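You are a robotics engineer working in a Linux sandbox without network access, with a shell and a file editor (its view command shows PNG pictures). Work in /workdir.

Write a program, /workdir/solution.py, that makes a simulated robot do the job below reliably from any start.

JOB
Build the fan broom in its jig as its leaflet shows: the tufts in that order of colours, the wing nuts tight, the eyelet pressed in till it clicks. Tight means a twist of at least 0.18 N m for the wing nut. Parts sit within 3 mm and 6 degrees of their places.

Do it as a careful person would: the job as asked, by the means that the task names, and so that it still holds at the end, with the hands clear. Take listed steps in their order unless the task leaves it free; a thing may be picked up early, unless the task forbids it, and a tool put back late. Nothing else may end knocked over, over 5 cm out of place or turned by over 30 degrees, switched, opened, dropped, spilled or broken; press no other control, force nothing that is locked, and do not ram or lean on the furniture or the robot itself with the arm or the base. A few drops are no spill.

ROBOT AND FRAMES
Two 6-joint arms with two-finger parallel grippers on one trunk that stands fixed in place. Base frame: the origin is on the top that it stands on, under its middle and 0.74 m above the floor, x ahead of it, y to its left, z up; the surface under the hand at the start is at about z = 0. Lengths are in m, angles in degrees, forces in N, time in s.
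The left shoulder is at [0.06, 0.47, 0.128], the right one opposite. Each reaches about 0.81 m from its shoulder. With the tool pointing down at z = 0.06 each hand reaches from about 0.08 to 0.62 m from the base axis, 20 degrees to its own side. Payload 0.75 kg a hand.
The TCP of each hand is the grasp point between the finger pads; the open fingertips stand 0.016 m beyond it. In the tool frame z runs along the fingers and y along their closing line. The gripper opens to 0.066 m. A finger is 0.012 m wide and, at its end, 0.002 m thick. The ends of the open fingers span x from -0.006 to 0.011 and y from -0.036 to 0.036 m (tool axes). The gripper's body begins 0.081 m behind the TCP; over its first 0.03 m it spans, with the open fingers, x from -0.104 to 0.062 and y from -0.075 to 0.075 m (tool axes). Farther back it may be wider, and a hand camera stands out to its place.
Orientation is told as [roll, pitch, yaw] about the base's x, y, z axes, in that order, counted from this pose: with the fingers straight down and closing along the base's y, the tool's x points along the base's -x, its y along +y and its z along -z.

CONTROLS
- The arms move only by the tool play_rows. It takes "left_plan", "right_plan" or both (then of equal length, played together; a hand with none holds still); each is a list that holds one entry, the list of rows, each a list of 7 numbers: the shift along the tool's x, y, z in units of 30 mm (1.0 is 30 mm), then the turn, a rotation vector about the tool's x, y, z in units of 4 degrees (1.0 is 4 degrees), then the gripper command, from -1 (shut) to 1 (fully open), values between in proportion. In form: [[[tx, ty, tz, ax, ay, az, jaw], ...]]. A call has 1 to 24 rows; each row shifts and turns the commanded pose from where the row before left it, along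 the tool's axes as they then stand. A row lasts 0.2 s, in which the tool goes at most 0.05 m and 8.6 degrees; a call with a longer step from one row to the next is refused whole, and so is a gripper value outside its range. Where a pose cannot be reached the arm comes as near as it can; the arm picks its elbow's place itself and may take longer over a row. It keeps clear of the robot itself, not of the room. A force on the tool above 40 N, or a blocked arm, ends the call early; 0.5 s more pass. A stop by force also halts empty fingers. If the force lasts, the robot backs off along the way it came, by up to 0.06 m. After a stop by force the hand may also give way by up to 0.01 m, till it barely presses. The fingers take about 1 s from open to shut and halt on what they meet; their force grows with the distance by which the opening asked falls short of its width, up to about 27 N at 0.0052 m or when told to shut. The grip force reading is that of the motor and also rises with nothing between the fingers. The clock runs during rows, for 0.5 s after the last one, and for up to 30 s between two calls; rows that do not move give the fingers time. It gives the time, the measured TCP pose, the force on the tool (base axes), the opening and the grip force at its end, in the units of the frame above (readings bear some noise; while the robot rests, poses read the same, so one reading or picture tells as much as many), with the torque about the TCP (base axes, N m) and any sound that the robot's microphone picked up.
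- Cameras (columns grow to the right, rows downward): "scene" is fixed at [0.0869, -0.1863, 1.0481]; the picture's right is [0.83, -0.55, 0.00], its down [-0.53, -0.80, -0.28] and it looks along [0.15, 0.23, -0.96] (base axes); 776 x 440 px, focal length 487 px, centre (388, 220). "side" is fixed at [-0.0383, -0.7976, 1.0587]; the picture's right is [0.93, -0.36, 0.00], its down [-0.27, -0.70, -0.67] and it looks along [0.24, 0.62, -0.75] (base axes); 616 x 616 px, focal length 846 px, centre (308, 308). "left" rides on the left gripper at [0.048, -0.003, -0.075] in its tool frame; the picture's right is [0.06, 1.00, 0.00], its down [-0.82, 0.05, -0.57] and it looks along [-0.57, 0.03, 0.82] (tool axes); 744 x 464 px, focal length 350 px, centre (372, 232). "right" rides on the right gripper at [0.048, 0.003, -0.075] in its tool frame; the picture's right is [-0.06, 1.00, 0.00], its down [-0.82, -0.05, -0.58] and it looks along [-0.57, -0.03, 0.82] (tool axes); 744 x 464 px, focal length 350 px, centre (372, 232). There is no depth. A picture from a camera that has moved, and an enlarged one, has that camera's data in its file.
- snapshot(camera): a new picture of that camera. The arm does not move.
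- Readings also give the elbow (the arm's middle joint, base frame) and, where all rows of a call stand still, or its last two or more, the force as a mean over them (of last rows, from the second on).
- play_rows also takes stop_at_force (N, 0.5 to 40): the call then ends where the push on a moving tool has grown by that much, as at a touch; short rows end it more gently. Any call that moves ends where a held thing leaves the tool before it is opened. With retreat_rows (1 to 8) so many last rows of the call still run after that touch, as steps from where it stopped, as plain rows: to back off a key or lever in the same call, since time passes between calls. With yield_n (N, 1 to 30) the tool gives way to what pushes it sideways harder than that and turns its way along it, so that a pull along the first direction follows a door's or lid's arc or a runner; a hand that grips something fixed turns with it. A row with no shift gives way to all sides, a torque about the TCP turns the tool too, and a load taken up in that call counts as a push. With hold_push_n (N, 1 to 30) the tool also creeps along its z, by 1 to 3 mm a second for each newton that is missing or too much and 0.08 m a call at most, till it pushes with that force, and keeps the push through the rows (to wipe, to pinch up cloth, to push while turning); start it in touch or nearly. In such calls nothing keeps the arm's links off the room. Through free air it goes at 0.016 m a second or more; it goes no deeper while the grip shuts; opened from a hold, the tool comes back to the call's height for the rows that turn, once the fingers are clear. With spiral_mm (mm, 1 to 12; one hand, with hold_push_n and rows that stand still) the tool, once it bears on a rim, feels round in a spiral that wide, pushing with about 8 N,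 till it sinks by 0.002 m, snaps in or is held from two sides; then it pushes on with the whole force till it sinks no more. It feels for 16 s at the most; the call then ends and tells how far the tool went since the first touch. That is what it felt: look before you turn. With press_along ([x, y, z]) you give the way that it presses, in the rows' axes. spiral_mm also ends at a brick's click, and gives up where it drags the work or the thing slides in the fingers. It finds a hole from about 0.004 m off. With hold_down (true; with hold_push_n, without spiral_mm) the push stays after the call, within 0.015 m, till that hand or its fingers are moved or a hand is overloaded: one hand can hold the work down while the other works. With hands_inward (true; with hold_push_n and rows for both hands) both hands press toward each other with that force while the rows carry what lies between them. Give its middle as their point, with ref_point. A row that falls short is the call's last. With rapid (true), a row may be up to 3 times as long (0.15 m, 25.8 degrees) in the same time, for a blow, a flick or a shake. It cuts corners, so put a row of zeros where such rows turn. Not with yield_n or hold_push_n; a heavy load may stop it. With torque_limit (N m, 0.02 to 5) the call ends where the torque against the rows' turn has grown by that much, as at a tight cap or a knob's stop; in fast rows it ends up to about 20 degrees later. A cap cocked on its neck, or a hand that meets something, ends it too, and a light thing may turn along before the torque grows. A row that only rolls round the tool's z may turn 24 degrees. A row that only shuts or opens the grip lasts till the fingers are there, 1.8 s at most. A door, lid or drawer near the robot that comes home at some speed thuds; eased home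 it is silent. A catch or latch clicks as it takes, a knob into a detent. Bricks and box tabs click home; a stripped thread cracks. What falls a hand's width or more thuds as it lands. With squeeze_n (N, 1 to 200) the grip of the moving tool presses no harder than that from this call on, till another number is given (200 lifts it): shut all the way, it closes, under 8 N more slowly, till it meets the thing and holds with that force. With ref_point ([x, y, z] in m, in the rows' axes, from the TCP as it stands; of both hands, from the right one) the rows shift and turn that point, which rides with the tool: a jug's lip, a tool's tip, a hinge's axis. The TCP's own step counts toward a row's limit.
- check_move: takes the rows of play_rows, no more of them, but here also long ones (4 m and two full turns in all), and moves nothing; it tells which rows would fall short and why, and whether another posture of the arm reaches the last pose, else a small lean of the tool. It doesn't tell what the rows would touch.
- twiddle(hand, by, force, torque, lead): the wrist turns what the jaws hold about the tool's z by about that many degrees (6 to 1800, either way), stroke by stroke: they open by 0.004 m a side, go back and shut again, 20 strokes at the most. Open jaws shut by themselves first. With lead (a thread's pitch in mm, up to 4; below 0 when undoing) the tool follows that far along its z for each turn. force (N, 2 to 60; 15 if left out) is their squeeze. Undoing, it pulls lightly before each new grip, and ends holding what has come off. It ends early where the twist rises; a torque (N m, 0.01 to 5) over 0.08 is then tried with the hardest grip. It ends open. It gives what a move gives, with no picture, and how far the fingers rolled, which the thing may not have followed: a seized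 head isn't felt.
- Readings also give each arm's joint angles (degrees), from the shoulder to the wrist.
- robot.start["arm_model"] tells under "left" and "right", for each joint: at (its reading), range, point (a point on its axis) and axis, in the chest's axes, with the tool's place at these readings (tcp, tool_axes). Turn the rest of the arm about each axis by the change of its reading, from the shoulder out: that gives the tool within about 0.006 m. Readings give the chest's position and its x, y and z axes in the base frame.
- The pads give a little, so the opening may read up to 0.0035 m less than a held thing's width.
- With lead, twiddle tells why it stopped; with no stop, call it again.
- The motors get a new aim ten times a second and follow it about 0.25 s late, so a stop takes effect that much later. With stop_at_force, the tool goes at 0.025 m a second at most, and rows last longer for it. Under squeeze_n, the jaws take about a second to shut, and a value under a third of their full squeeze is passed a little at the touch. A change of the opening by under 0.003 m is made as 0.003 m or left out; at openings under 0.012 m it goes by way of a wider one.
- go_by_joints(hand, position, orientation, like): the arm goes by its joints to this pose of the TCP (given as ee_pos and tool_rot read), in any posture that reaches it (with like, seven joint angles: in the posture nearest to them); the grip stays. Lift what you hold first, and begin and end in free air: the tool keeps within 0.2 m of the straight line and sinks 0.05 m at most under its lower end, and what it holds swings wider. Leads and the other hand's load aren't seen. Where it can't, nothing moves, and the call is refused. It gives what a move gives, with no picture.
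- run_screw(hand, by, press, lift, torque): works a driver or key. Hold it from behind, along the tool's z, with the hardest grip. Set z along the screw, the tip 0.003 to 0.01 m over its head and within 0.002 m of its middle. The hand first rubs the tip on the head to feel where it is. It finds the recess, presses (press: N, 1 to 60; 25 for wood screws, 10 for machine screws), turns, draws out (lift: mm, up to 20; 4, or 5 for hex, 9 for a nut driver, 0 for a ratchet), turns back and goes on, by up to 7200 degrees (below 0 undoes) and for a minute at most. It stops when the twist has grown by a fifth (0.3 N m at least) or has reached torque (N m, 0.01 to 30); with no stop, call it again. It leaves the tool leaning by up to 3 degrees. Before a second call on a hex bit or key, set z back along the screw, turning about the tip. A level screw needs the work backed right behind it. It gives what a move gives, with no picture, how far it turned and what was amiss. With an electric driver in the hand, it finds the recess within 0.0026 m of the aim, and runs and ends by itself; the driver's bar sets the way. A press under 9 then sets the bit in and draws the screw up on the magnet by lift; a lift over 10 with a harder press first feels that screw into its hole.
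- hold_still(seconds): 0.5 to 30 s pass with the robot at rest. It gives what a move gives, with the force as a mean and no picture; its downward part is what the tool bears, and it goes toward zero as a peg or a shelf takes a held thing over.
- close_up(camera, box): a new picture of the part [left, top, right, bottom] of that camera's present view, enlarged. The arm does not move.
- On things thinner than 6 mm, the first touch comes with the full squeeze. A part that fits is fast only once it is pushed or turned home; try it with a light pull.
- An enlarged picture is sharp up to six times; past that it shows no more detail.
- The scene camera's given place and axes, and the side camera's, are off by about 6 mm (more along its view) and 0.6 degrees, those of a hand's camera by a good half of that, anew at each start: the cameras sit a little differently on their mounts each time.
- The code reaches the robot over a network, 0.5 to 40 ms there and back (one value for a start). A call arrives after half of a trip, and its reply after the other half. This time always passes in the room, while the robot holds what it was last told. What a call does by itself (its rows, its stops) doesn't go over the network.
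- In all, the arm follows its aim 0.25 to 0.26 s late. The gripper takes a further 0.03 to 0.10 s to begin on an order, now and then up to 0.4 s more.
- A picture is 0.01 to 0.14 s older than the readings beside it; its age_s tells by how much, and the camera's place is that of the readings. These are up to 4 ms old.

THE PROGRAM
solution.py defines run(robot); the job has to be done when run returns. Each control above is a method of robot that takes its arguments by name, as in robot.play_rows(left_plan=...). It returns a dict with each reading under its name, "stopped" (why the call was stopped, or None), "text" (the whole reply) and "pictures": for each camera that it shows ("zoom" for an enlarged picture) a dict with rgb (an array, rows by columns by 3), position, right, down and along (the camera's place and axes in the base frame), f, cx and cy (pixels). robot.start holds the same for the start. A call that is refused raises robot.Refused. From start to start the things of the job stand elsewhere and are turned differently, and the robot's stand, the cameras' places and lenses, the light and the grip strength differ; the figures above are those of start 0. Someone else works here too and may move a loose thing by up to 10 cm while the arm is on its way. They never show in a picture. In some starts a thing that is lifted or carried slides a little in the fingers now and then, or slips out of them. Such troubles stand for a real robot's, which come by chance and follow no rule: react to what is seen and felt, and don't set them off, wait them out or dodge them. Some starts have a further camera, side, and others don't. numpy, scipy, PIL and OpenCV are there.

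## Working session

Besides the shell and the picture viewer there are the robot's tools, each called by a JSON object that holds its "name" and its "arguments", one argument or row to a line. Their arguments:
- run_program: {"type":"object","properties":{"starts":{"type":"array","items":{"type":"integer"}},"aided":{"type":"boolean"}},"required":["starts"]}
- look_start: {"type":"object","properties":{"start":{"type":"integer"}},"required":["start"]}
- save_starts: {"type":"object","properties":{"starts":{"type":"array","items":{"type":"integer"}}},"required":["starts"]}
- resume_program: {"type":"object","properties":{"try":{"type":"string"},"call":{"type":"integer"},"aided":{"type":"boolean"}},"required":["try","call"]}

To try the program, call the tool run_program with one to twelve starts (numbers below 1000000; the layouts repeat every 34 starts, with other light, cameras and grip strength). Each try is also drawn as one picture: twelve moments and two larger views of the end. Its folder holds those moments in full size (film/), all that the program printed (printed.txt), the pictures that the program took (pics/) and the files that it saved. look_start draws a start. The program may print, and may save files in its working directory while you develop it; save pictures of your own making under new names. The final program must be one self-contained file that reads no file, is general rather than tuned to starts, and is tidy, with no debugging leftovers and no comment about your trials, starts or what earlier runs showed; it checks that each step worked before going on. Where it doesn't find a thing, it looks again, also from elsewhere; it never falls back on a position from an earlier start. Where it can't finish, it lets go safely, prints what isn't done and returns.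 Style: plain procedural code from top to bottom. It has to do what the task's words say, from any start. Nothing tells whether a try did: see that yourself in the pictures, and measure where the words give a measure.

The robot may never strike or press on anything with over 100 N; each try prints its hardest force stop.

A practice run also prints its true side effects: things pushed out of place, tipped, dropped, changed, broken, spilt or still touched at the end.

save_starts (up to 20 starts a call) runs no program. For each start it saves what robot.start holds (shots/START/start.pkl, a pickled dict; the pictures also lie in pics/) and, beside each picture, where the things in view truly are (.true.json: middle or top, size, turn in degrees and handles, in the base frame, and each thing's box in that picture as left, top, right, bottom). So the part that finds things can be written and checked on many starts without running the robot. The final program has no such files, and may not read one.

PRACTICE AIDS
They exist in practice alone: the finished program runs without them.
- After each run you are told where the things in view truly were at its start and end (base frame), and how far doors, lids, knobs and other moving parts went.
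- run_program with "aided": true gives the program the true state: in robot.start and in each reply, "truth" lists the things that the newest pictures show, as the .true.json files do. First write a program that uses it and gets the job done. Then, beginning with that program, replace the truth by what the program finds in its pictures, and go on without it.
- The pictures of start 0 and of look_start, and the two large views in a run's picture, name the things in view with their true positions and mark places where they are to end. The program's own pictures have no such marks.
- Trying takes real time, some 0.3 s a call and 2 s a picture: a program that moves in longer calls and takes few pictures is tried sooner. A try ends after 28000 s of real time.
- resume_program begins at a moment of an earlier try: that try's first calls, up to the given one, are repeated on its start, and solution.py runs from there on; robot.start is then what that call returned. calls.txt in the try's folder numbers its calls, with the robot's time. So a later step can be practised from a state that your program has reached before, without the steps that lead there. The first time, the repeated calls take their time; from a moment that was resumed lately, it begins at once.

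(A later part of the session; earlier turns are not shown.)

```bash
cd /workdir; cat src/h_handle.py
```

```text
# ---------------------------------------------------------------- picking up and putting down

# How high over its seat a part begins to go in, and how high it is let go.
SEATING = {'tuft': (13., .5), 'clamp': (21.3, 1.5), 'washer': (12.3, 5.5), 'nut': (4., -1.), 'eyelet': (10.5, 0.)}
# How far the plate and the clamp can move against the stock.
PLAY = np.array([1.5, 2, 1, 1.2, 1, .6])
# Where to aim, try by try, outward and sideways from the shoulder. A soft arm that presses down slides outward.
AIMS = ((-.2, 0), (-1.1, 0), (.8, 0), (-.2, 1), (-.2, -1), (-2, 0), (-1.1, 1.3), (-1.1, -1.3))


def name(part):
    return {BLUE: 'blue ', YELLOW: 'yellow ', RED: 'red ', GREEN: 'green ', None: ''}[part['colour']] + part['kind']


def offset(part, pose, other):
    """How far the part's middle lies off between two of its poses, and how far it is turned."""
    return norm(middle_of(part, pose) - middle_of(part, other)), norm(untwist(inv(pose) @ other)[3:])


def close_look(hand, part, pose, margin):
    return take_close(hand, apply(pose, part['model']['points']), margin)


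def clear_look(hand, part, margin):
    """A close look at a loose part, without what may stand between it and the camera."""
    pic = close_look(hand, part, part['pose'], margin)
    sight = np.vstack([apply(part['pose'], part['model']['points']), pic['pose'][:3, 3]])
    bodies = [apply(ROOM['jig'], corners) for corners, _ in jig_solids()]
    return without(pic, [body for body in bodies if (beyond(faces(body), sight).min(0) < -4).all()], 1.5)


def forget(part, reason):
    """Note that the part is not where it was thought to be; it is sought again where it was last seen for sure."""
    part.update(last=middle_of(part) if part['last'] is None else part['last'], pose=None, done=False, moves=0)
    rebuild_jig()
    raise Trouble(f'the {name(part)} {reason}')


def find_again(hand, part):
    """Look for the part about where it should lie."""
    pic, middle = clear_look(hand, part, 22), middle_of(part)
    if part['kind'] in METAL:
        score, _, pose = recognise(pic, middle, 16, [part])
        unmoved, share = refit(pic, part, [2.5], 3)
        pose = unmoved if share > max(.7, score - .25) else pose if score > .9 else unmoved if share > .6 else None
    else:
        pose = fit_coloured(pic, part, part['pose'])
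    if pose is None:
        ROOM['mistakes'].append((part['kind'], middle))
        forget(part, 'was not where it had been seen')
    part['pose'] = min(alike(part, levelled(part, pose)), key=lambda same: offset(part, same, part['pose'])[1])
    part['last'], ROOM['failed searches'] = None, 0


def pick(hand, part, hold):
    """Take hold of the part and lift it; tells whether it lay as planned."""
    arm, planned = ARM[hand], part['pose']
    take_turn(hand)
    arm['jaw'] = FULL_OPEN
    travel(hand, stand_off(planned @ hold['pose']))
    find_again(hand, part)
    moved = max(offset(part, planned, part['pose']))
    before, now = (effort(hand, pose @ hold['pose'], hold['opening'], obstacles(part)) for pose in (planned, part['pose']))
    if moved > 14 or (moved > 3 and now > before + 3):
        return False
    arm['jaw'] = min(FULL_OPEN, hold['opening'] + 14)
    go(hand, shift(z=HOVER) @ part['pose'] @ hold['pose'], 20, 1.5)
    pic = clear_look(hand, part, 8)
    pose, share = refit(pic, part, (2, 4), 1)
    if len(outline(part['model'], pic, part['pose'])[0]) < 30:
        pose = part['pose']
    elif share < .25:
        forget(part, 'was gone when the hand came down')
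    if not close_on(hand, pose @ hold['pose'], hold):
        back_off(hand, hold['opening'])
        raise Trouble(f'the fingers missed the {name(part)}')
    held = inv(tool(hand)) @ pose
    arm.update(part=part, hold=hold)
    note_held(hand, shift(y=-apply(held @ hold['pose'], hold['pinch'])[1]) @ held)
    slide(hand, shift(z=20) @ tool(hand), 7)
    check_hold(hand)
    return True


def close_on(hand, goal, hold):
    """Bring the fingers round a part and shut them; tells whether they hold it."""
    jaws(hand, hold['opening'])
    poised = shift(z=2.5 * hold['touches']) @ goal
    slide(hand, shift(z=3) @ poised, 5)
    settle(hand, poised, .8, 3)
    if hold['touches']:
        touch_down(hand, goal)
    relax(hand, .3 * hold['touches'])
    if apply(tool(hand), TIP)[2] > apply(goal, TIP)[2] + 4.5:
        return False
    jaws(hand, 0)
    return hold['width'] - 5 < ARM[hand]['width'] < hold['width'] + 1


def note_held(hand, held):
    corners = apply(held, np.vstack(ARM[hand]['part']['pieces'])[::2])
    ARM[hand].update(held=held, load=np.c_[corners, np.zeros(len(corners))])


def is_holding(hand):
    return ARM[hand]['part'] is not None and ARM[hand]['width'] > ARM[hand]['hold']['width'] - 6


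def look_in_hand(hand):
    """See how the part sits in the fingers, for it may have slid; tells whether it was made out."""
    arm, part = ARM[hand], ARM[hand]['part']
    if not is_holding(hand):
        raise Trouble(f'the {name(part)} slipped out of the fingers')
    pic = close_look(hand, part, tool(hand) @ arm['held'], 10)
    pose = track(pic, part, pic['tool'] @ arm['held'], pic['tool'] @ shift(*arm['hold']['pinch']))
    if pose is not None:
        note_held(hand, inv(pic['tool']) @ pose)
    return pose is not None


def check_hold(hand):
    """Make sure that the part sits in the fingers about as it should."""
    arm = ARM[hand]
    if not look_in_hand(hand) or lean(arm['hold']['pose'] @ arm['held']) > 22:
        raise Trouble(f'the {name(arm["part"])} sits askew in the fingers')


def track(pic, part, known, pinch):
    """The pose of a held part, which can only have slid and turned about the pinch, or None."""
    reaches = np.array((3, 1.5, .7, 0) if part['kind'] in METAL else (9, 6, 3, 0)) * pic['f'] / 100
    expected, best = max(len(outline(part['model'], pic, known)[0]), 25), (.33, None)
    rolls = (0, -13, 13) if part['kind'] == 'nut' else (0,)
    for x, z, angle, rolled in itertools.product((0, -5, 5), (0, 4), (0, -15, 15, -35, 35, -55, 55), rolls):
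        guess = pinch @ shift(x, 0, z) @ turn('y', angle) @ inv(pinch) @ known @ turn('z', rolled)
        pose, share, count = fit_model(part['model'], pic, guess, (3, .5, 1.5, 1.5, 6, 2), reaches, pinch)[:3]
        best = max(best, (min(share, count / expected) - .12 * bool(x or z or angle), pose), key=lambda fit: fit[0])
        if best[0] > .62:
            break
    return best[1]


def back_off(hand, opening):
    """Let go, lift the fingers clear and draw the hand back."""
    jaws(hand, opening)
    ARM[hand].update(load=np.zeros((0, 4)), part=None)
    pose = tool(hand)
    up, back = straight(hand, pose, shift(z=HOVER) @ pose, 10), joints_for(hand, stand_off(pose))
    path = up + [back] if up and back is not None else straight(hand, pose, pose @ shift(z=-45), 10) or raised(hand, pose)
    if path:
        glide(hand, path)
    jaws(hand, FULL_OPEN)


def put_down(hand, release):
    """Set the held part down on the table in this pose."""
    arm, part = ARM[hand], ARM[hand]['part']
    travel(hand, shift(z=15) @ release @ inv(arm['held']))
    check_hold(hand)
    goal = shift(z=-.5) @ release @ inv(arm['held'])
    slide(hand, shift(z=4) @ goal, 4)
    slide(hand, goal, 2)
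    part.update(pose=tool(hand) @ arm['held'], moves=part['moves'] + 1)
    back_off(hand, arm['hold']['opening'])
    find_again(hand, part)


def put_aside(hand):
    """Put what the hand holds back where it lay on the table, or else at the handiest free place."""
    arm, part = ARM[hand], ARM[hand]['part']
    solids = obstacles(part)
    rests = [(0, part['pose'])] if floor_of(part, part['pose']) == 0 else []
    rests += [(8, rest) for rest in resting_places(part, [hand], tool(hand)[:3, 3], solids + seated_hulls(PARTS))]
    poses = [(detour + cost + rise, shift(z=rise) @ release) for rise in (0, 3, 6, 12) for detour, rest in rests
             for cost, release in releases(part, rest)]
    for held in (arm['held'], inv(arm['hold']['pose'])):
        release = easiest([(0, hand, dict(arm['hold'], pose=inv(held)))], poses, solids)[3]
        if release is not None:
            travel(hand, shift(z=15) @ release @ inv(held))
            slide(hand, release @ inv(held), 3)
            break
    part['pose'] = tool(hand) @ arm['held']
    back_off(hand, arm['hold']['opening'])


def recover():
    """After a trouble, put down what a hand still holds, or note where it fell."""
    for hand in HANDS:
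        arm, part = ARM[hand], ARM[hand]['part']
        if part is not None:
            jaws(hand, 0)
            if is_holding(hand):
                put_aside(hand)
            else:
                part.update(last=middle_of(part, tool(hand) @ arm['held']), pose=None)
                arm.update(load=np.zeros((0, 4)), part=None)


# ---------------------------------------------------------------- fitting the parts into the jig

def look_at_seat(hand, seat, guess):
    """The stock's pose as the hand's camera has it, about this seat; the stock has some play in its jig."""
    pic, part = take(hand), ARM[hand]['part']
    for piece in part['pieces'] if part else ():
        hide(pic, pic['tool'] @ ARM[hand]['held'], piece, 5)
    doubt, middle = np.r_[3, 3, 2, .5, .5, .5, PLAY / 2], shift(*seat[:3, 3])
    fits = (fit_model(ROOM['model'], pic, guess, doubt, reaches, guess @ middle, play=ROOM['play'])
            for reaches in ((4, 3, 3), (8, 4, 3), (14, 8, 4, 3)))
    pose, share, _, _, found = max(fits, key=lambda fit: fit[1] - .02 * norm((fit[0] @ middle - guess @ middle)[:3, 3]))
    if share < .4:
        return guess
    ROOM['play'] = np.clip(found, -PLAY, PLAY)
    return pose


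def find_mark(hand, jig):
    """How far the stud or the hole that the held part is meant for lies off its place."""
    part = ARM[hand]['part']
    if part['kind'] == 'eyelet':
        top, model = HANDLE_TOP, make_model([(prism(circle(6.5, corners=32), HANDLE_TOP - .02, HANDLE_TOP), HOLE)], .5, BROWN)
    else:
        top, model = STUD_TOP, make_model([(stud_solid(STUD_TOP - 8, corners=24), STEEL)], .5, DULL)
    place = jig @ shift(*(STUDS[1] if part['kind'] == 'clamp' else part['seat'][:2, 3]))
    pic = take_close(hand, apply(place, model['points']), 8)
    score, pose = next(match_outline(pic, model, [place], apply(place, (0, 0, top)), 3.5, 12, .15), (0, None))
    return shift(*(inv(place) @ pose)[:2, 3]) if score > .45 else np.eye(4)


def look_past(hand, seat):
    """Hold the part beside and over its seat, so that the camera sees that; gives the stock's pose and the seat in it."""
    arm, part = ARM[hand], ARM[hand]['part']
    above = ROOM['jig'] @ shift(0, 30 * (part['kind'] == 'clamp'), SEATING[part['kind']][0]) @ seat @ inv(arm['held'])
    back = -np.r_[above[:2, 0], 0] * (part['kind'] != 'tuft')
    poses = [shift(*(back * way + (0, 0, height))) @ above for way, height in ((24, 17), (14, 24), (0, 36), (0, 17))]
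    pivot = flat(*poses[2][:2, 3], bearing(hand, above[:3, 3]), poses[2][2, 3])
    poses += [pivot @ turn('y', -leaning) @ inv(pivot) @ poses[2] for leaning in range(2, 15, 2)]
    travel(hand, within_reach(hand, poses))
    check_hold(hand)
    jig = look_at_seat(hand, seat, ROOM['jig'])
    return jig, seat if part['kind'] == 'tuft' else find_mark(hand, jig) @ seat


def held_off(hand, pose, q=None):
    """How far the held part's foot is from where it would be in this pose, and how far it is turned from it."""
    arm = ARM[hand]
    now, foot = forward(hand, (arm['q'] if q is None else q) + arm['offsets']) @ arm['held'], (0, MIDDLE[arm['part']['kind']][1], 0)
    return np.r_[apply(now, foot) - apply(pose, foot), wrap(heading(now) - heading(pose))]


def sink(hand, goal, drop):
    """Let the held part down by so much, towards a pose.

    Friction spoils every turning back, so shoulder and elbow only go on as they went; waist and wrist make up for the miss.
    """
    arm, steering = ARM[hand], np.eye(6)[[0, 4, 5]]
    end = inverse(hand, shift(z=-drop) @ tool(hand)) - arm['offsets']
    miss, *others = (held_off(hand, goal, q)[[0, 1, 3]] for q in (end, *(end + steering)))
    step = end - arm['q'] - .7 * np.clip(miss @ inv(others - miss), (-.6, -1.2, -3), (.6, 1.2, 3)) @ steering
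    sent = inverse(hand, arm['sent'])
    lead = np.clip((sent - arm['q']) * np.sign(step), FRICTION, 3 * FRICTION) * np.clip(step / FINE, -1, 1)
    sent[[0, 5]] = (arm['q'] + lead)[[0, 5]]
    play(hand, [forward(hand, sent + step)])


def lower(hand, goal):
    """Lower the held part step by step, till it has come to this pose or sticks."""
    lag, left = 0, held_off(hand, goal)[2]
    while left > .8 and lag < 6:
        drop = np.clip(left, 1.5, 2.5)
        sink(hand, goal, drop)
        before, left = left, held_off(hand, goal)[2]
        lag = max(0, lag + drop - (before - left))


def try_seat(hand, seat, aim):
    """One try at getting the held part into its seat; gives the stock's pose and the seat in it, or None.

    A tuft is let down short of its slot's end, or of the clamp if that is on already, and then pushed in.
    """
    arm, part = ARM[hand], ARM[hand]['part']
    entry, release = SEATING[part['kind']]
    jig, seat = look_past(hand, seat)
    short = seat @ shift(y=41 if seated('clamp') else 4) if part['kind'] == 'tuft' else seat
    aimed = shift(*apply(turn('z', bearing(hand, tool(hand)[:3, 3])), (*aim, 0)))

    def straight_by(height):
        return shift(z=height) @ tool(hand)

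    slide(hand, within_reach(hand, (shift(z=entry + height) @ jig @ short @ inv(arm['held']) for height in (21, 16, 11, 7))), 8)
    slide(hand, straight_by(-5), 2.5)
    lower(hand, aimed @ shift(z=entry + 6) @ jig @ short)
    check_hold(hand)
    lower(hand, aimed @ shift(z=entry - 5) @ jig @ short)
    doubtful = not look_in_hand(hand) and part['kind'] == 'washer'
    height = held_off(hand, jig @ short)[2]
    if doubtful or height > entry - 2.3 or lean(tool(hand) @ arm['held']) > 12:
        slide(hand, straight_by(entry + 7 - height), 4)
        return None
    if release < entry - 6:
        lower(hand, straight_by(release - height) @ arm['held'])
    if part['kind'] == 'tuft':
        slide(hand, shift(z=release) @ jig @ seat @ shift(y=-3) @ inv(arm['held']), 2)
    return jig, seat


def insert(hand, planned):
    """Bring the held part to its seat, in about the planned pose, and let go there; tells whether it sits."""
    arm, part = ARM[hand], ARM[hand]['part']
    seat = shift(z=-SEATING[part['kind']][1]) @ inv(ROOM['jig']) @ planned
    jig, seat = next(filter(None, (try_seat(hand, seat, aim) for aim in AIMS)), (None, None))
    if jig is None:
        raise Trouble(f'the {name(part)} would not go in')
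    part.update(last=middle_of(part, jig @ seat), pose=None)
    back_off(hand, min(arm['hold']['opening'], arm['hold']['width'] + 11))
    return check_seat(part, seat, jig, itertools.chain([hand], views_of(part['last'], 130, (60, -60), 2)))


def binding_off(pic, part, seat):
    """How far the outer end of a tuft's binding lies off its place, along the slot of this seat."""
    along, angle = np.meshgrid(np.arange(41, 80, .5), np.radians(np.arange(-40, 41, 10)))
    pixels = project(pic, np.stack([6.8 * np.sin(angle), along, 6.8 * np.cos(angle)], -1), seat)[0]
    bound = (likeness(sample(pic['rgb'], np.clip(pixels, -9, 9999)), part['colour'], .2) > .4).mean(0) > .3
    return along[0, np.cumsum(bound - .5).argmax()] - 59.7 if in_view(pic, pixels).mean() > .8 else np.inf


def find_in_seat(pic, part, seat):
    """The pose of a part that is in this seat or close to it, or None. A nut may be turned any way, and screwed down."""
    if part['kind'] in METAL:
        is_nut = part['kind'] == 'nut'
        seat, yaws = seat @ shift(z=-2.7 * is_nut), range(0, 180, 10 if is_nut else 180)
        matches = match_outline(pic, part['model'], [seat @ turn('z', yaw) for yaw in yaws], middle_of(part, seat), 6, 28, .45)
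        guesses = [max(matches, key=lambda match: match[0], default=(0, seat))[1]]
        guesses += [seat @ flat(0, 0, heading(inv(seat) @ guesses[0]) + yaw, z) for yaw in yaws[::2] for z in (-3, 3) if is_nut]
        pose, share = max((fit_part(pic, part, guess, 1.5, 2 - is_nut) for guess in guesses), key=lambda fit: fit[1])
        return pose if share > .35 + .05 * is_nut else None
    if part['kind'] == 'tuft' and seated('clamp'):
        return seat if -4 < binding_off(pic, part, seat) < 19 else None
    return fit_coloured(pic, part, seat, height=.7)


def sits(part, pose, seat):
    """Whether the part, seen in this pose, is in the seat. A metal part is on its stud or in its hole, or else well off."""
    miss = middle_of(part, pose) - middle_of(part, seat)
    if part['kind'] in METAL:
        return norm(miss[:2]) < 4 and miss[2] < 4 and lean(pose) < 7
    return norm(miss) < 2.2 and offset(part, pose, seat)[1] < 4


def check_seat(part, seat, jig, views):
    """See whether the part sits in its seat, from these views till it is seen there, and if so make it a part of the jig."""
    for hand in views:
        jig = look_at_seat(hand, seat, jig)
        pose = find_in_seat(close_look(hand, part, jig @ seat, 12 if part['kind'] in METAL else 15), part, jig @ seat)
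        if pose is not None:
            part.update(pose=ROOM['jig'] @ inv(jig) @ pose, done=sits(part, pose, jig @ seat))
        if part['done']:
            break
    rebuild_jig()
    return part['done']


def claim_seat(part, point):
    """A lost part may have dropped into a free seat at this point; then that seat becomes its own."""
    for other in PARTS:
        place = middle_of(other, ROOM['jig'] @ other['seat'])
        if name(other) == name(part) and not other['done'] and norm((place - point)[:2]) < 18:
            if check_seat(part, other['seat'], ROOM['jig'], views_of(place, 130, (0, 60, -60), 3)):
                part['seat'], other['seat'] = other['seat'], part['seat']
            return


def inspect(part):
    """Look from two sides at a part that lies so near other things that it may have fallen onto them."""
    middle, reach = middle_of(part), 35 if part['kind'] in METAL else 130
    if distance(obstacles(part), np.array([(*middle[:2], 6)]))[0] < reach:
        around = middle + prism(circle(reach * .8, corners=4), 0, 35)
        pics = [take_close(hand, around, 5) for hand in views_of(np.r_[middle[:2], 20], 170, (75, -75, 0), 2)]
        pose = fit_fallen(pics, part) if pics else None
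        part['pose'] = part['pose'] if pose is None else levelled(part, pose)


def find_lost(part):
    """Look for a part in the seat where it was last seen, if it was at one, then around there and everywhere."""
    if part['last'] is not None:
        claim_seat(part, part['last'])
    if part['pose'] is None:
        if not search([part], part['last']):
            raise Trouble(f'the {name(part)} was not found')
        inspect(part)
        claim_seat(part, middle_of(part))


def rebuild_jig():
    """The jig's model with the parts that sit in it."""
    solids = jig_solids()
    for part in (part for part in PARTS if part['done']):
        if part['kind'] == 'clamp':
            solids += [(apply(part['seat'], corners), material) for corners, material in part['solids']]
        else:
            solids += [(apply(inv(ROOM['jig']) @ part['pose'], piece), UNSURE) for piece in part['pieces']]
    ROOM['model'] = make_model(solids, 3)


def bring(part, aside=False):
    """One move of a part, to its seat or to a better place on the table; tells whether that was all that is needed."""
    if part['pose'] is None:
        find_lost(part)
    if part['done']:
        return True
    release = shift(z=SEATING[part['kind']][1]) @ ROOM['jig'] @ part['seat']
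    seats = [release @ turn('z', angle) for angle in range(0, 360, 15 if part['kind'] in METAL else 360)]
    move = plan(part, seats, aside)
    if move is None:
        ROOM['mistakes'].append((part['kind'], middle_of(part)))
        forget(part, 'lies where no hand can take it')
    hand, hold, part['pose'], goal, seating = move
    working_at = part['pose']
    try:
        if not pick(hand, part, hold):
            return False
        working_at = goal
        if seating:
            return insert(hand, goal)
        put_down(hand, goal)
        return aside
    except Trouble:
        ROOM['misses'].append((hand, working_at @ hold['pose']))
        raise
```

```bash
cd /workdir; cat src/d_arm.py; cat /tmp/m3.py
```

```text
# ---------------------------------------------------------------- the arms

SIGN = {'left': -1, 'right': 1}
JOINT_LOW = np.array([-170, -95, 30, -150, 12, -172])
JOINT_HIGH = np.array([170, 66, 160, 150, 121, 172])
FRICTION = np.array([.12, .1, .35, .15, .2, .25])
FINE = np.array([.025, .03, .08, .1, .1, .3])
FULL_OPEN = 66.
HOVER = 28.
TIP = np.array([3.7, 0, 15.2])
BODY = np.array([(0, y, -100, 22) for y in (-55, -28, 0, 28, 55)] + [(0, 0, z, 35) for z in (-130, -165, -200)]
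                + [(50, 0, -78, 14), (30, 0, -88, 12), (-80, 0, -108, 27), (-50, 0, -120, 18)])
FINGER_TIP = block(-1.26, 8.75, -.1, 1.58, 15.22, 15.22)[:4]
FINGER_NECK = block(-14, 15.7, 3.46, 17.34, -20, -20)[:4]
FINGER_ROOT = block(-23, 20, 5, 33, -62, -27)
FINGER = np.vstack([FINGER_TIP + (FINGER_NECK - FINGER_TIP) * share for share in np.linspace(0, 1, 12) ** 1.3] + [FINGER_ROOT])
FINGER = np.vstack(np.linspace(FINGER[::2], FINGER[1::2], 5))


def shoulder(hand):
    return np.array([60., -470. * SIGN[hand], 128.])


def links(hand, q):
    """Poses of the elbow, the wrist and the tool at these joint angles."""
    s = SIGN[hand]
    elbow = shift(*shoulder(hand)) @ turn('z', s * q[0]) @ turn('y', q[1]) @ shift(60, 0, 300)
    wrist = elbow @ turn('y', q[2]) @ shift(z=300)
    return elbow, wrist, wrist @ turn('z', s * q[3]) @ turn('y', q[4]) @ turn('z', s * q[5]) @ shift(z=199.7)


def forward(hand, q):
    return links(hand, q)[2]


def inverse(hand, pose):
    s, wrist = SIGN[hand], apply(pose, [0, 0, -199.7]) - shoulder(hand)
    reach, upper = norm(wrist), np.hypot(60, 300)
    bearing, drop = np.degrees([np.arctan2(wrist[1], wrist[0]), np.arccos(wrist[2] / reach)])
    at_shoulder, at_wrist = (np.degrees(np.arccos(np.clip((a * a + reach * reach - b * b) / (2 * a * reach), -1, 1)))
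                             for a, b in ((upper, 300), (300, upper)))
    q1 = drop - at_shoulder - np.degrees(np.arctan2(60, 300))
    rest = (turn('z', bearing) @ turn('y', drop + at_wrist)).T @ pose
    return np.array([s * bearing, q1, drop + at_wrist - q1, s * np.degrees(np.arctan2(rest[1, 2], rest[0, 2])),
                     np.degrees(np.arccos(np.clip(rest[2, 2], -1, 1))), s * np.degrees(np.arctan2(rest[2, 1], -rest[2, 0]))])


def tool(hand):
    """Where the tool truly is."""
    return forward(hand, ARM[hand]['q'] + ARM[hand]['offsets'])


def joints_for(hand, pose):
    """The joint readings at which the tool truly has this pose, or None if it is out of reach."""
    true = inverse(hand, pose)
    q = true - ARM[hand]['offsets']
    return q if min(true[2], q[2]) > JOINT_LOW[2] and (q > JOINT_LOW).all() and (q < JOINT_HIGH).all() else None


def command(hand, q, urge=0.):
    """The pose to command so that the arm rests at these joint angles or, with an urge for each joint, moves on to them.

    The joints sag and have friction; at the shoulder both grow with the wrist's distance.
    """
    reach = norm(links(hand, q)[1][:2, 3] - shoulder(hand)[:2]) / 1000
    return forward(hand, q + (0, .13 - 2.65 * reach, -.5, 0, 0, 0) + urge * (FRICTION + (0, 1.4 * reach, 0, 0, 0, 0)))


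def within_reach(hand, poses):
    """The first of these poses that the arm reaches."""
    for pose in poses:
        if joints_for(hand, pose) is not None:
            return pose
    raise Trouble('a pose is out of reach')


def read_pose(reply, hand):
    pose = shift(*np.array(reply[hand + '_ee_pos']) * 1000)
    pose[:3, :3] = Rotation.from_euler('xyz', reply[hand + '_tool_rot'], degrees=True).as_matrix()
    return pose @ turn('y', 180)


def call(control, **arguments):
    """One call of the robot; its readings are noted."""
    robot = ROOM['robot']
    try:
        reply = getattr(robot, control)(**arguments)
    except robot.Refused as refusal:
        raise Trouble(f'{control} was refused: {refusal}')
    ROOM['heard'] += ''.join(line for line in reply.get('text', '').splitlines() if line.startswith('heard'))
    for hand in HANDS:
        if hand + '_ee_pos' in reply:
            ARM[hand].update(q=inverse(hand, read_pose(reply, hand)), width=reply[hand + '_gripper_width'] * 1000,
                             joints=reply[hand + '_joint angles'])
    return reply


def play(hand, poses, pace=45., **options):
    """Send the arm through these commanded poses; gives why it did not get through, or None."""
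    arm, rows = ARM[hand], []
    for pose in poses:
        step = untwist(inv(arm['sent']) @ pose)
        count = int(max(1, np.ceil(norm(step[:3]) / pace), np.ceil(norm(step[3:]) / 8.4)))
        for k in range(count):
            along = apply(twist([0, 0, 0, *(-step[3:] * k / count)]), step[:3])
            rows.append(row(hand, np.r_[along, step[3:]] / count))
        arm['sent'] = pose
    return play_rows(hand, rows, **options)


def row(hand, step):
    return [*map(float, step[:3] / 30), *map(float, step[3:] / 4), ARM[hand]['jaw'] / 33 - 1]


def play_rows(hand, rows, **options):
    """Play rows that end at the pose noted as sent; gives why the arm did not get there, or None."""
    arm, reason = ARM[hand], None
    for first in range(0, len(rows), 24):
        reply = call('play_rows', **{hand + '_plan': [rows[first:first + 24]]}, **options)
        reason = reply['stopped'] or next((key for key in reply if key.startswith(hand + ' hand out of reach')), None)
        if reason:
            break
    miss = untwist(inv(arm['sent']) @ command(hand, arm['q']))
    if reason or norm(miss[:3]) > 25 or norm(miss[3:]) > 6:
        resync(hand)
    return reason


def resync(hand):
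    """Tell the arm its commanded pose outright, so that rows count from a known one."""
    for height in (0, 4, 12):
        pose = ARM[hand]['sent'] = shift(z=height) @ command(hand, ARM[hand]['q'])
        angles = Rotation.from_matrix((pose @ turn('y', 180))[:3, :3]).as_euler('xyz', degrees=True)
        try:
            call('go_by_joints', hand=hand, position=(pose[:3, 3] / 1000).tolist(), orientation=angles.tolist(),
                 like=list(ARM[hand]['joints']))
            return
        except Trouble:
            continue


def glide(hand, path, pace=45., urge=1., **options):
    """Run through joint angles, leading each joint by its sag and its friction."""
    poses, last = [], ARM[hand]['q']
    for q in path:
        poses.append(command(hand, q, urge * np.clip((q - last) / FINE, -1, 1)))
        last = q
    return play(hand, poses, pace, **options)


def between(hand, start, end, pace=45.):
    """Joint angles from start to end, about a row apart."""
    poses = [forward(hand, start + (end - start) * share) for share in np.linspace(0, 1, 7)]
    steps = np.array([untwist(inv(a) @ b) for a, b in zip(poses, poses[1:])])
    count = int(6 * max(norm(steps[:, :3], axis=1).max() / pace, norm(steps[:, 3:], axis=1).max() / 8.4) * 1.1) + 1
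    return [start + (end - start) * (k + 1) / count for k in range(count)]


def straight(hand, start, goal, pace):
    """Joint angles along the straight way between two true poses, or None if some are out of reach."""
    step = untwist(inv(start) @ goal)
    count = int(max(norm(step[:3]) / pace, norm(step[3:]) / 7)) + 1
    path = [joints_for(hand, start @ twist(step * (k + 1) / count)) for k in range(count)]
    return None if any(q is None for q in path) else path


def slide(hand, goal, pace=20., **options):
    path = straight(hand, tool(hand), goal, pace)
    if path is None:
        raise Trouble('a pose is out of reach')
    return glide(hand, path, **options)


def settle(hand, goal, tolerance, tries=8):
    """Nudge the joints till the fingertips are at the goal."""
    aim, urge = joints_for(hand, goal), np.ones(6)
    for _ in range(tries if aim is not None else 0):
        miss = apply(tool(hand), TIP) - apply(goal, TIP)
        if norm(miss[:2]) < tolerance and abs(miss[2]) < tolerance + .3:
            return True
        before = ARM[hand]['q']
        glide(hand, [aim], urge=urge)
        stuck = np.abs(ARM[hand]['q'] - before) < .3 * np.abs(aim - before) - FINE / 2
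        urge = np.where(stuck, np.minimum(urge + .3, 2.2), 1)
    return False


def go(hand, goal, pace, tolerance):
    slide(hand, goal, pace)
    settle(hand, goal, tolerance)


def touch_down(hand, goal):
    """Go down to a pose and a little beyond it, till something stops the fingers."""
    before = np.inf
    for depth in (1, 3, 5, 7):
        slide(hand, shift(z=-depth) @ goal)
        height = apply(tool(hand), TIP)[2]
        if before - height < 1:
            break
        before = height


def relax(hand, weight=0.):
    """Stay in place without pressing on anything, or with so small a share of the shoulder's friction as just keeps a touch."""
    play(hand, [command(hand, ARM[hand]['q'], np.array([0, weight, 0, 0, 0, 0]))])


def jaws(hand, width, **options):
    ARM[hand]['jaw'] = float(width)
    return play(hand, [ARM[hand]['sent']], **options)


def roll(hand, angle, step=24., **options):
    """Turn the wrist alone, clockwise as seen from above; gives the reason of a stop, or None."""
    count = int(np.ceil(abs(angle) / step))
    ARM[hand]['sent'] = ARM[hand]['sent'] @ turn('z', angle)
    return play_rows(hand, [row(hand, np.array([0, 0, 0, 0, 0, angle / count]))] * count, **options)


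def faces(corners):
    return np.unique(ConvexHull(corners).equations.round(4), axis=0)


def beyond(planes, points):
    """How far each point lies outside each face."""
    return points @ planes[:, :3].T + planes[:, 3]


def gaps(solids, points):
    """About how far each point is from each of some convex solids, given by their faces."""
    firsts = np.cumsum([0] + [len(solid) for solid in solids[:-1]])
    return np.maximum.reduceat(beyond(np.vstack(solids), points), firsts, axis=1)


def distance(solids, points):
    return gaps(solids, points).min(1)


def finger_points(width):
    side = np.c_[FINGER + (0, width / 2, 0), np.zeros(len(FINGER))]
    return np.vstack([side, side * (1, -1, 1, 1)])


def clearance(hand, q, solids, points):
    """The least room between the solids and the arm with these (x, y, z, radius) points on its tool."""
    elbow, wrist, pose = links(hand, q + ARM[hand]['offsets'])
    forearm = np.linspace(elbow[:3, 3], wrist[:3, 3], 6)
    spine = np.vstack([forearm, apply(elbow, [(-60, 0, 0)])])
    return (distance(solids, np.vstack([apply(pose, points[:, :3]), spine])) - np.r_[points[:, 3], [30] * 6, 45]).min()


def bulk(hand):
    """The gripper and what it holds, as points on the tool."""
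    return np.vstack([BODY, finger_points(max(ARM[hand]['jaw'], ARM[hand]['width'])), ARM[hand]['load']])


def inward(hand, pose):
    """The level direction from a pose to the arm's shoulder."""
    return np.r_[shoulder(hand)[:2] - pose[:2, 3], 0] / norm(shoulder(hand)[:2] - pose[:2, 3])


def raised(hand, pose):
    """Joint angles up from the pose till all is above the work: straight up as far as the reach and the room allow."""
    points, path = bulk(hand), []
    while (distance(ROOM['low'], apply(pose, points[:, :3])) - points[:, 3]).min() < 22 and len(path) < 12:
        steps = [(way, shift(*(inward(hand, pose) * way + (0, 0, 15))) @ pose) for way in (0, 6, 12, 20, -6, -12, -20)]
        steps = [(way, higher, joints_for(hand, higher)) for way, higher in steps if joints_for(hand, higher) is not None]
        if not steps:
            break
        _, pose, q = min(steps, key=lambda step: abs(step[0]) / 4 - min(clearance(hand, step[2], ROOM['tall'], points), 6))
        path.append(q)
    return path


def stand_off(pose):
    """Where the tool comes from and goes back to when it works at this pose."""
    return shift(z=HOVER) @ pose @ shift(z=-20)


def tucked(hand, q):
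    """The arm drawn in at the same bearing and wrist roll."""
    return np.array([q[0], -18., 104., 0., 94., q[5]])


def lifted(hand, q, height):
    """The arm with its tool higher by so much, and drawn in as far as that needs."""
    pose = forward(hand, q + ARM[hand]['offsets'])
    higher = (joints_for(hand, shift(*(inward(hand, pose) * way + (0, 0, height))) @ pose) for way in (0, 15, 30, 60))
    return next((joints for joints in higher if joints is not None), tucked(hand, q))


def travel(hand, goal, tries=2):
    """Go up, over and down to a true pose, by the lowest route that keeps clear of the room."""
    end = joints_for(hand, within_reach(hand, [goal]))
    up, down = [ARM[hand]['q']] + raised(hand, tool(hand)), raised(hand, goal)[::-1] + [end]
    other = HANDS[hand == 'left']
    solids = ROOM['tall'] + ROOM['low'] + [faces(arm_hull(other))]
    ends, routes = (up[-1], down[0]), []
    drawn_in = [tucked(hand, q) for q in ends]
    for via in ([], *([lifted(hand, q, height) for q in ends] for height in (20, 45)), drawn_in[:1], drawn_in[1:], drawn_in):
        stops = [up[-1]] + via + [down[0]]
        route = [q for a, b in zip(stops, stops[1:]) for q in between(hand, a, b)]
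        room = [clearance(hand, q, solids, bulk(hand)) for q in [up[-1]] + route]
        routes.append((min(room) - min(room[0], room[-1], 18), route))
        if routes[-1][0] > -3:
            break
    reason = glide(hand, up[1:] + max(routes, key=lambda r: r[0])[1] + down[1:])
    if reason and tries > 1 and 'out of reach' in reason:
        return travel(hand, goal, tries - 1)
    if reason:
        raise Trouble(f'the {hand} arm did not get there: {reason}')
    resync(hand)


def is_allowed(hand, q):
    """Whether the robot lets the arm take this posture; near its own body it has to be asked."""
    if clearance(hand, q, ROOM['body'], np.vstack([BODY, finger_points(FULL_OPEN)])) > 18:
        return True
    stops = [ARM[hand]['q'], tucked(hand, ARM[hand]['q']), tucked(hand, q), lifted(hand, q, 90), q]
    poses = [ARM[hand]['sent']] + [forward(hand, a + (b - a) * k / 4) for a, b in zip(stops, stops[1:]) for k in range(1, 5)]
    rows = [row(hand, untwist(inv(a) @ b)) for a, b in zip(poses, poses[1:])]
    return 'fall short' not in call('check_move', **{hand + '_plan': [rows]})['text']


def arm_hull(hand):
    elbow, wrist, pose = links(hand, ARM[hand]['q'])
    spine = np.vstack([shoulder(hand), elbow[:3, 3], wrist[:3, 3], apply(pose, bulk(hand)[:, :3])])
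    return (spine[:, None] + 30 * np.vstack([np.eye(3), -np.eye(3)])).reshape(-1, 3)


def is_parked(hand):
    return np.abs(ARM[hand]['q'] - tucked(hand, np.zeros(6))).max() < 8


def park(hand):
    """Draw the arm in at its own side of the table."""
    if not is_parked(hand):
        travel(hand, forward(hand, tucked(hand, np.zeros(6)) + ARM[hand]['offsets']))


def lay_out_room():
    """The fixed things known so far as convex solids: the tall ones, and what lies low on the table."""
    mast = [lathed([(50, 0), (50, 45)]), lathed([(34, 0), (34, 95)]),
            np.vstack([lathed([(20, 90)]), lathed([(30, 700)], (-100, 0))])]
    bases = [lathed([(r, 0), (r, z)], shoulder(hand)[:2], 8) for hand in HANDS for r, z in ((108, 15), (70, 150))]
    ROOM['body'] = [faces(solid) for solid in mast + [lathed([(132, 0), (96, 175)], shoulder(hand)[:2]) for hand in HANDS]]
    ROOM['tall'], ROOM['low'] = [faces(solid) for solid in mast + bases], [faces(block(-900, 1500, -1500, 1500, -100, 25))]
    if 'jig' in ROOM:
        stand = [(x, y, z) for y in (-212, 212) for x, z in ((-2, 0), (-2, 8), (150, 270), (195, 0))]
        stand, back_wall = (np.vstack([apply(place, corners) for place in ROOM['leaflet']])
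                            for corners in (stand, block(200, 400, -1000, 1000, -10, 900)))
        side_wall, other_work = block(-900, 900, 718, 1000, -10, 900), block(-170, 250, -900, -560, 0, 110)
        ROOM['tall'] += [faces(apply(ROOM['jig'], solid)) for solid in (side_wall, back_wall, stand, other_work)]
        ROOM['low'] += [faces(apply(ROOM['jig'], solid)) for solid in (prism(PLATE, 0, 42), block(-108, 108, 45, 130, 0, 66))]
        ROOM['fittings'] = [faces(apply(ROOM['jig'], corners)) for corners, _ in jig_solids()]


def take_turn(hand):
    """Only one arm is out over the table at a time."""
    park(HANDS[hand == 'left'])


loadstate((59,228)); lay_out_room()
part=PARTS[4]; part['pose']=flat(64,35,-175,7)@shift(0,-31); print(middle_of(part), {h:ARM[h]['offsets'] for h in HANDS})
def is_allowed(hand,q): return True
pts=np.vstack([BODY,finger_points(FULL_OPEN)])
for c,h,hold,pose in usable(holds_of(part,part['pose']),[part['pose']],obstacles(part)):
    T=pose@hold['pose']; q=joints_for(h,T); print('%.1f'%c,h,apply(T,TIP).round(),'lean %d'%lean(T),T[:3,2].round(2),'clr %.0f'%clearance(h,q,ROOM['body'],pts))
```

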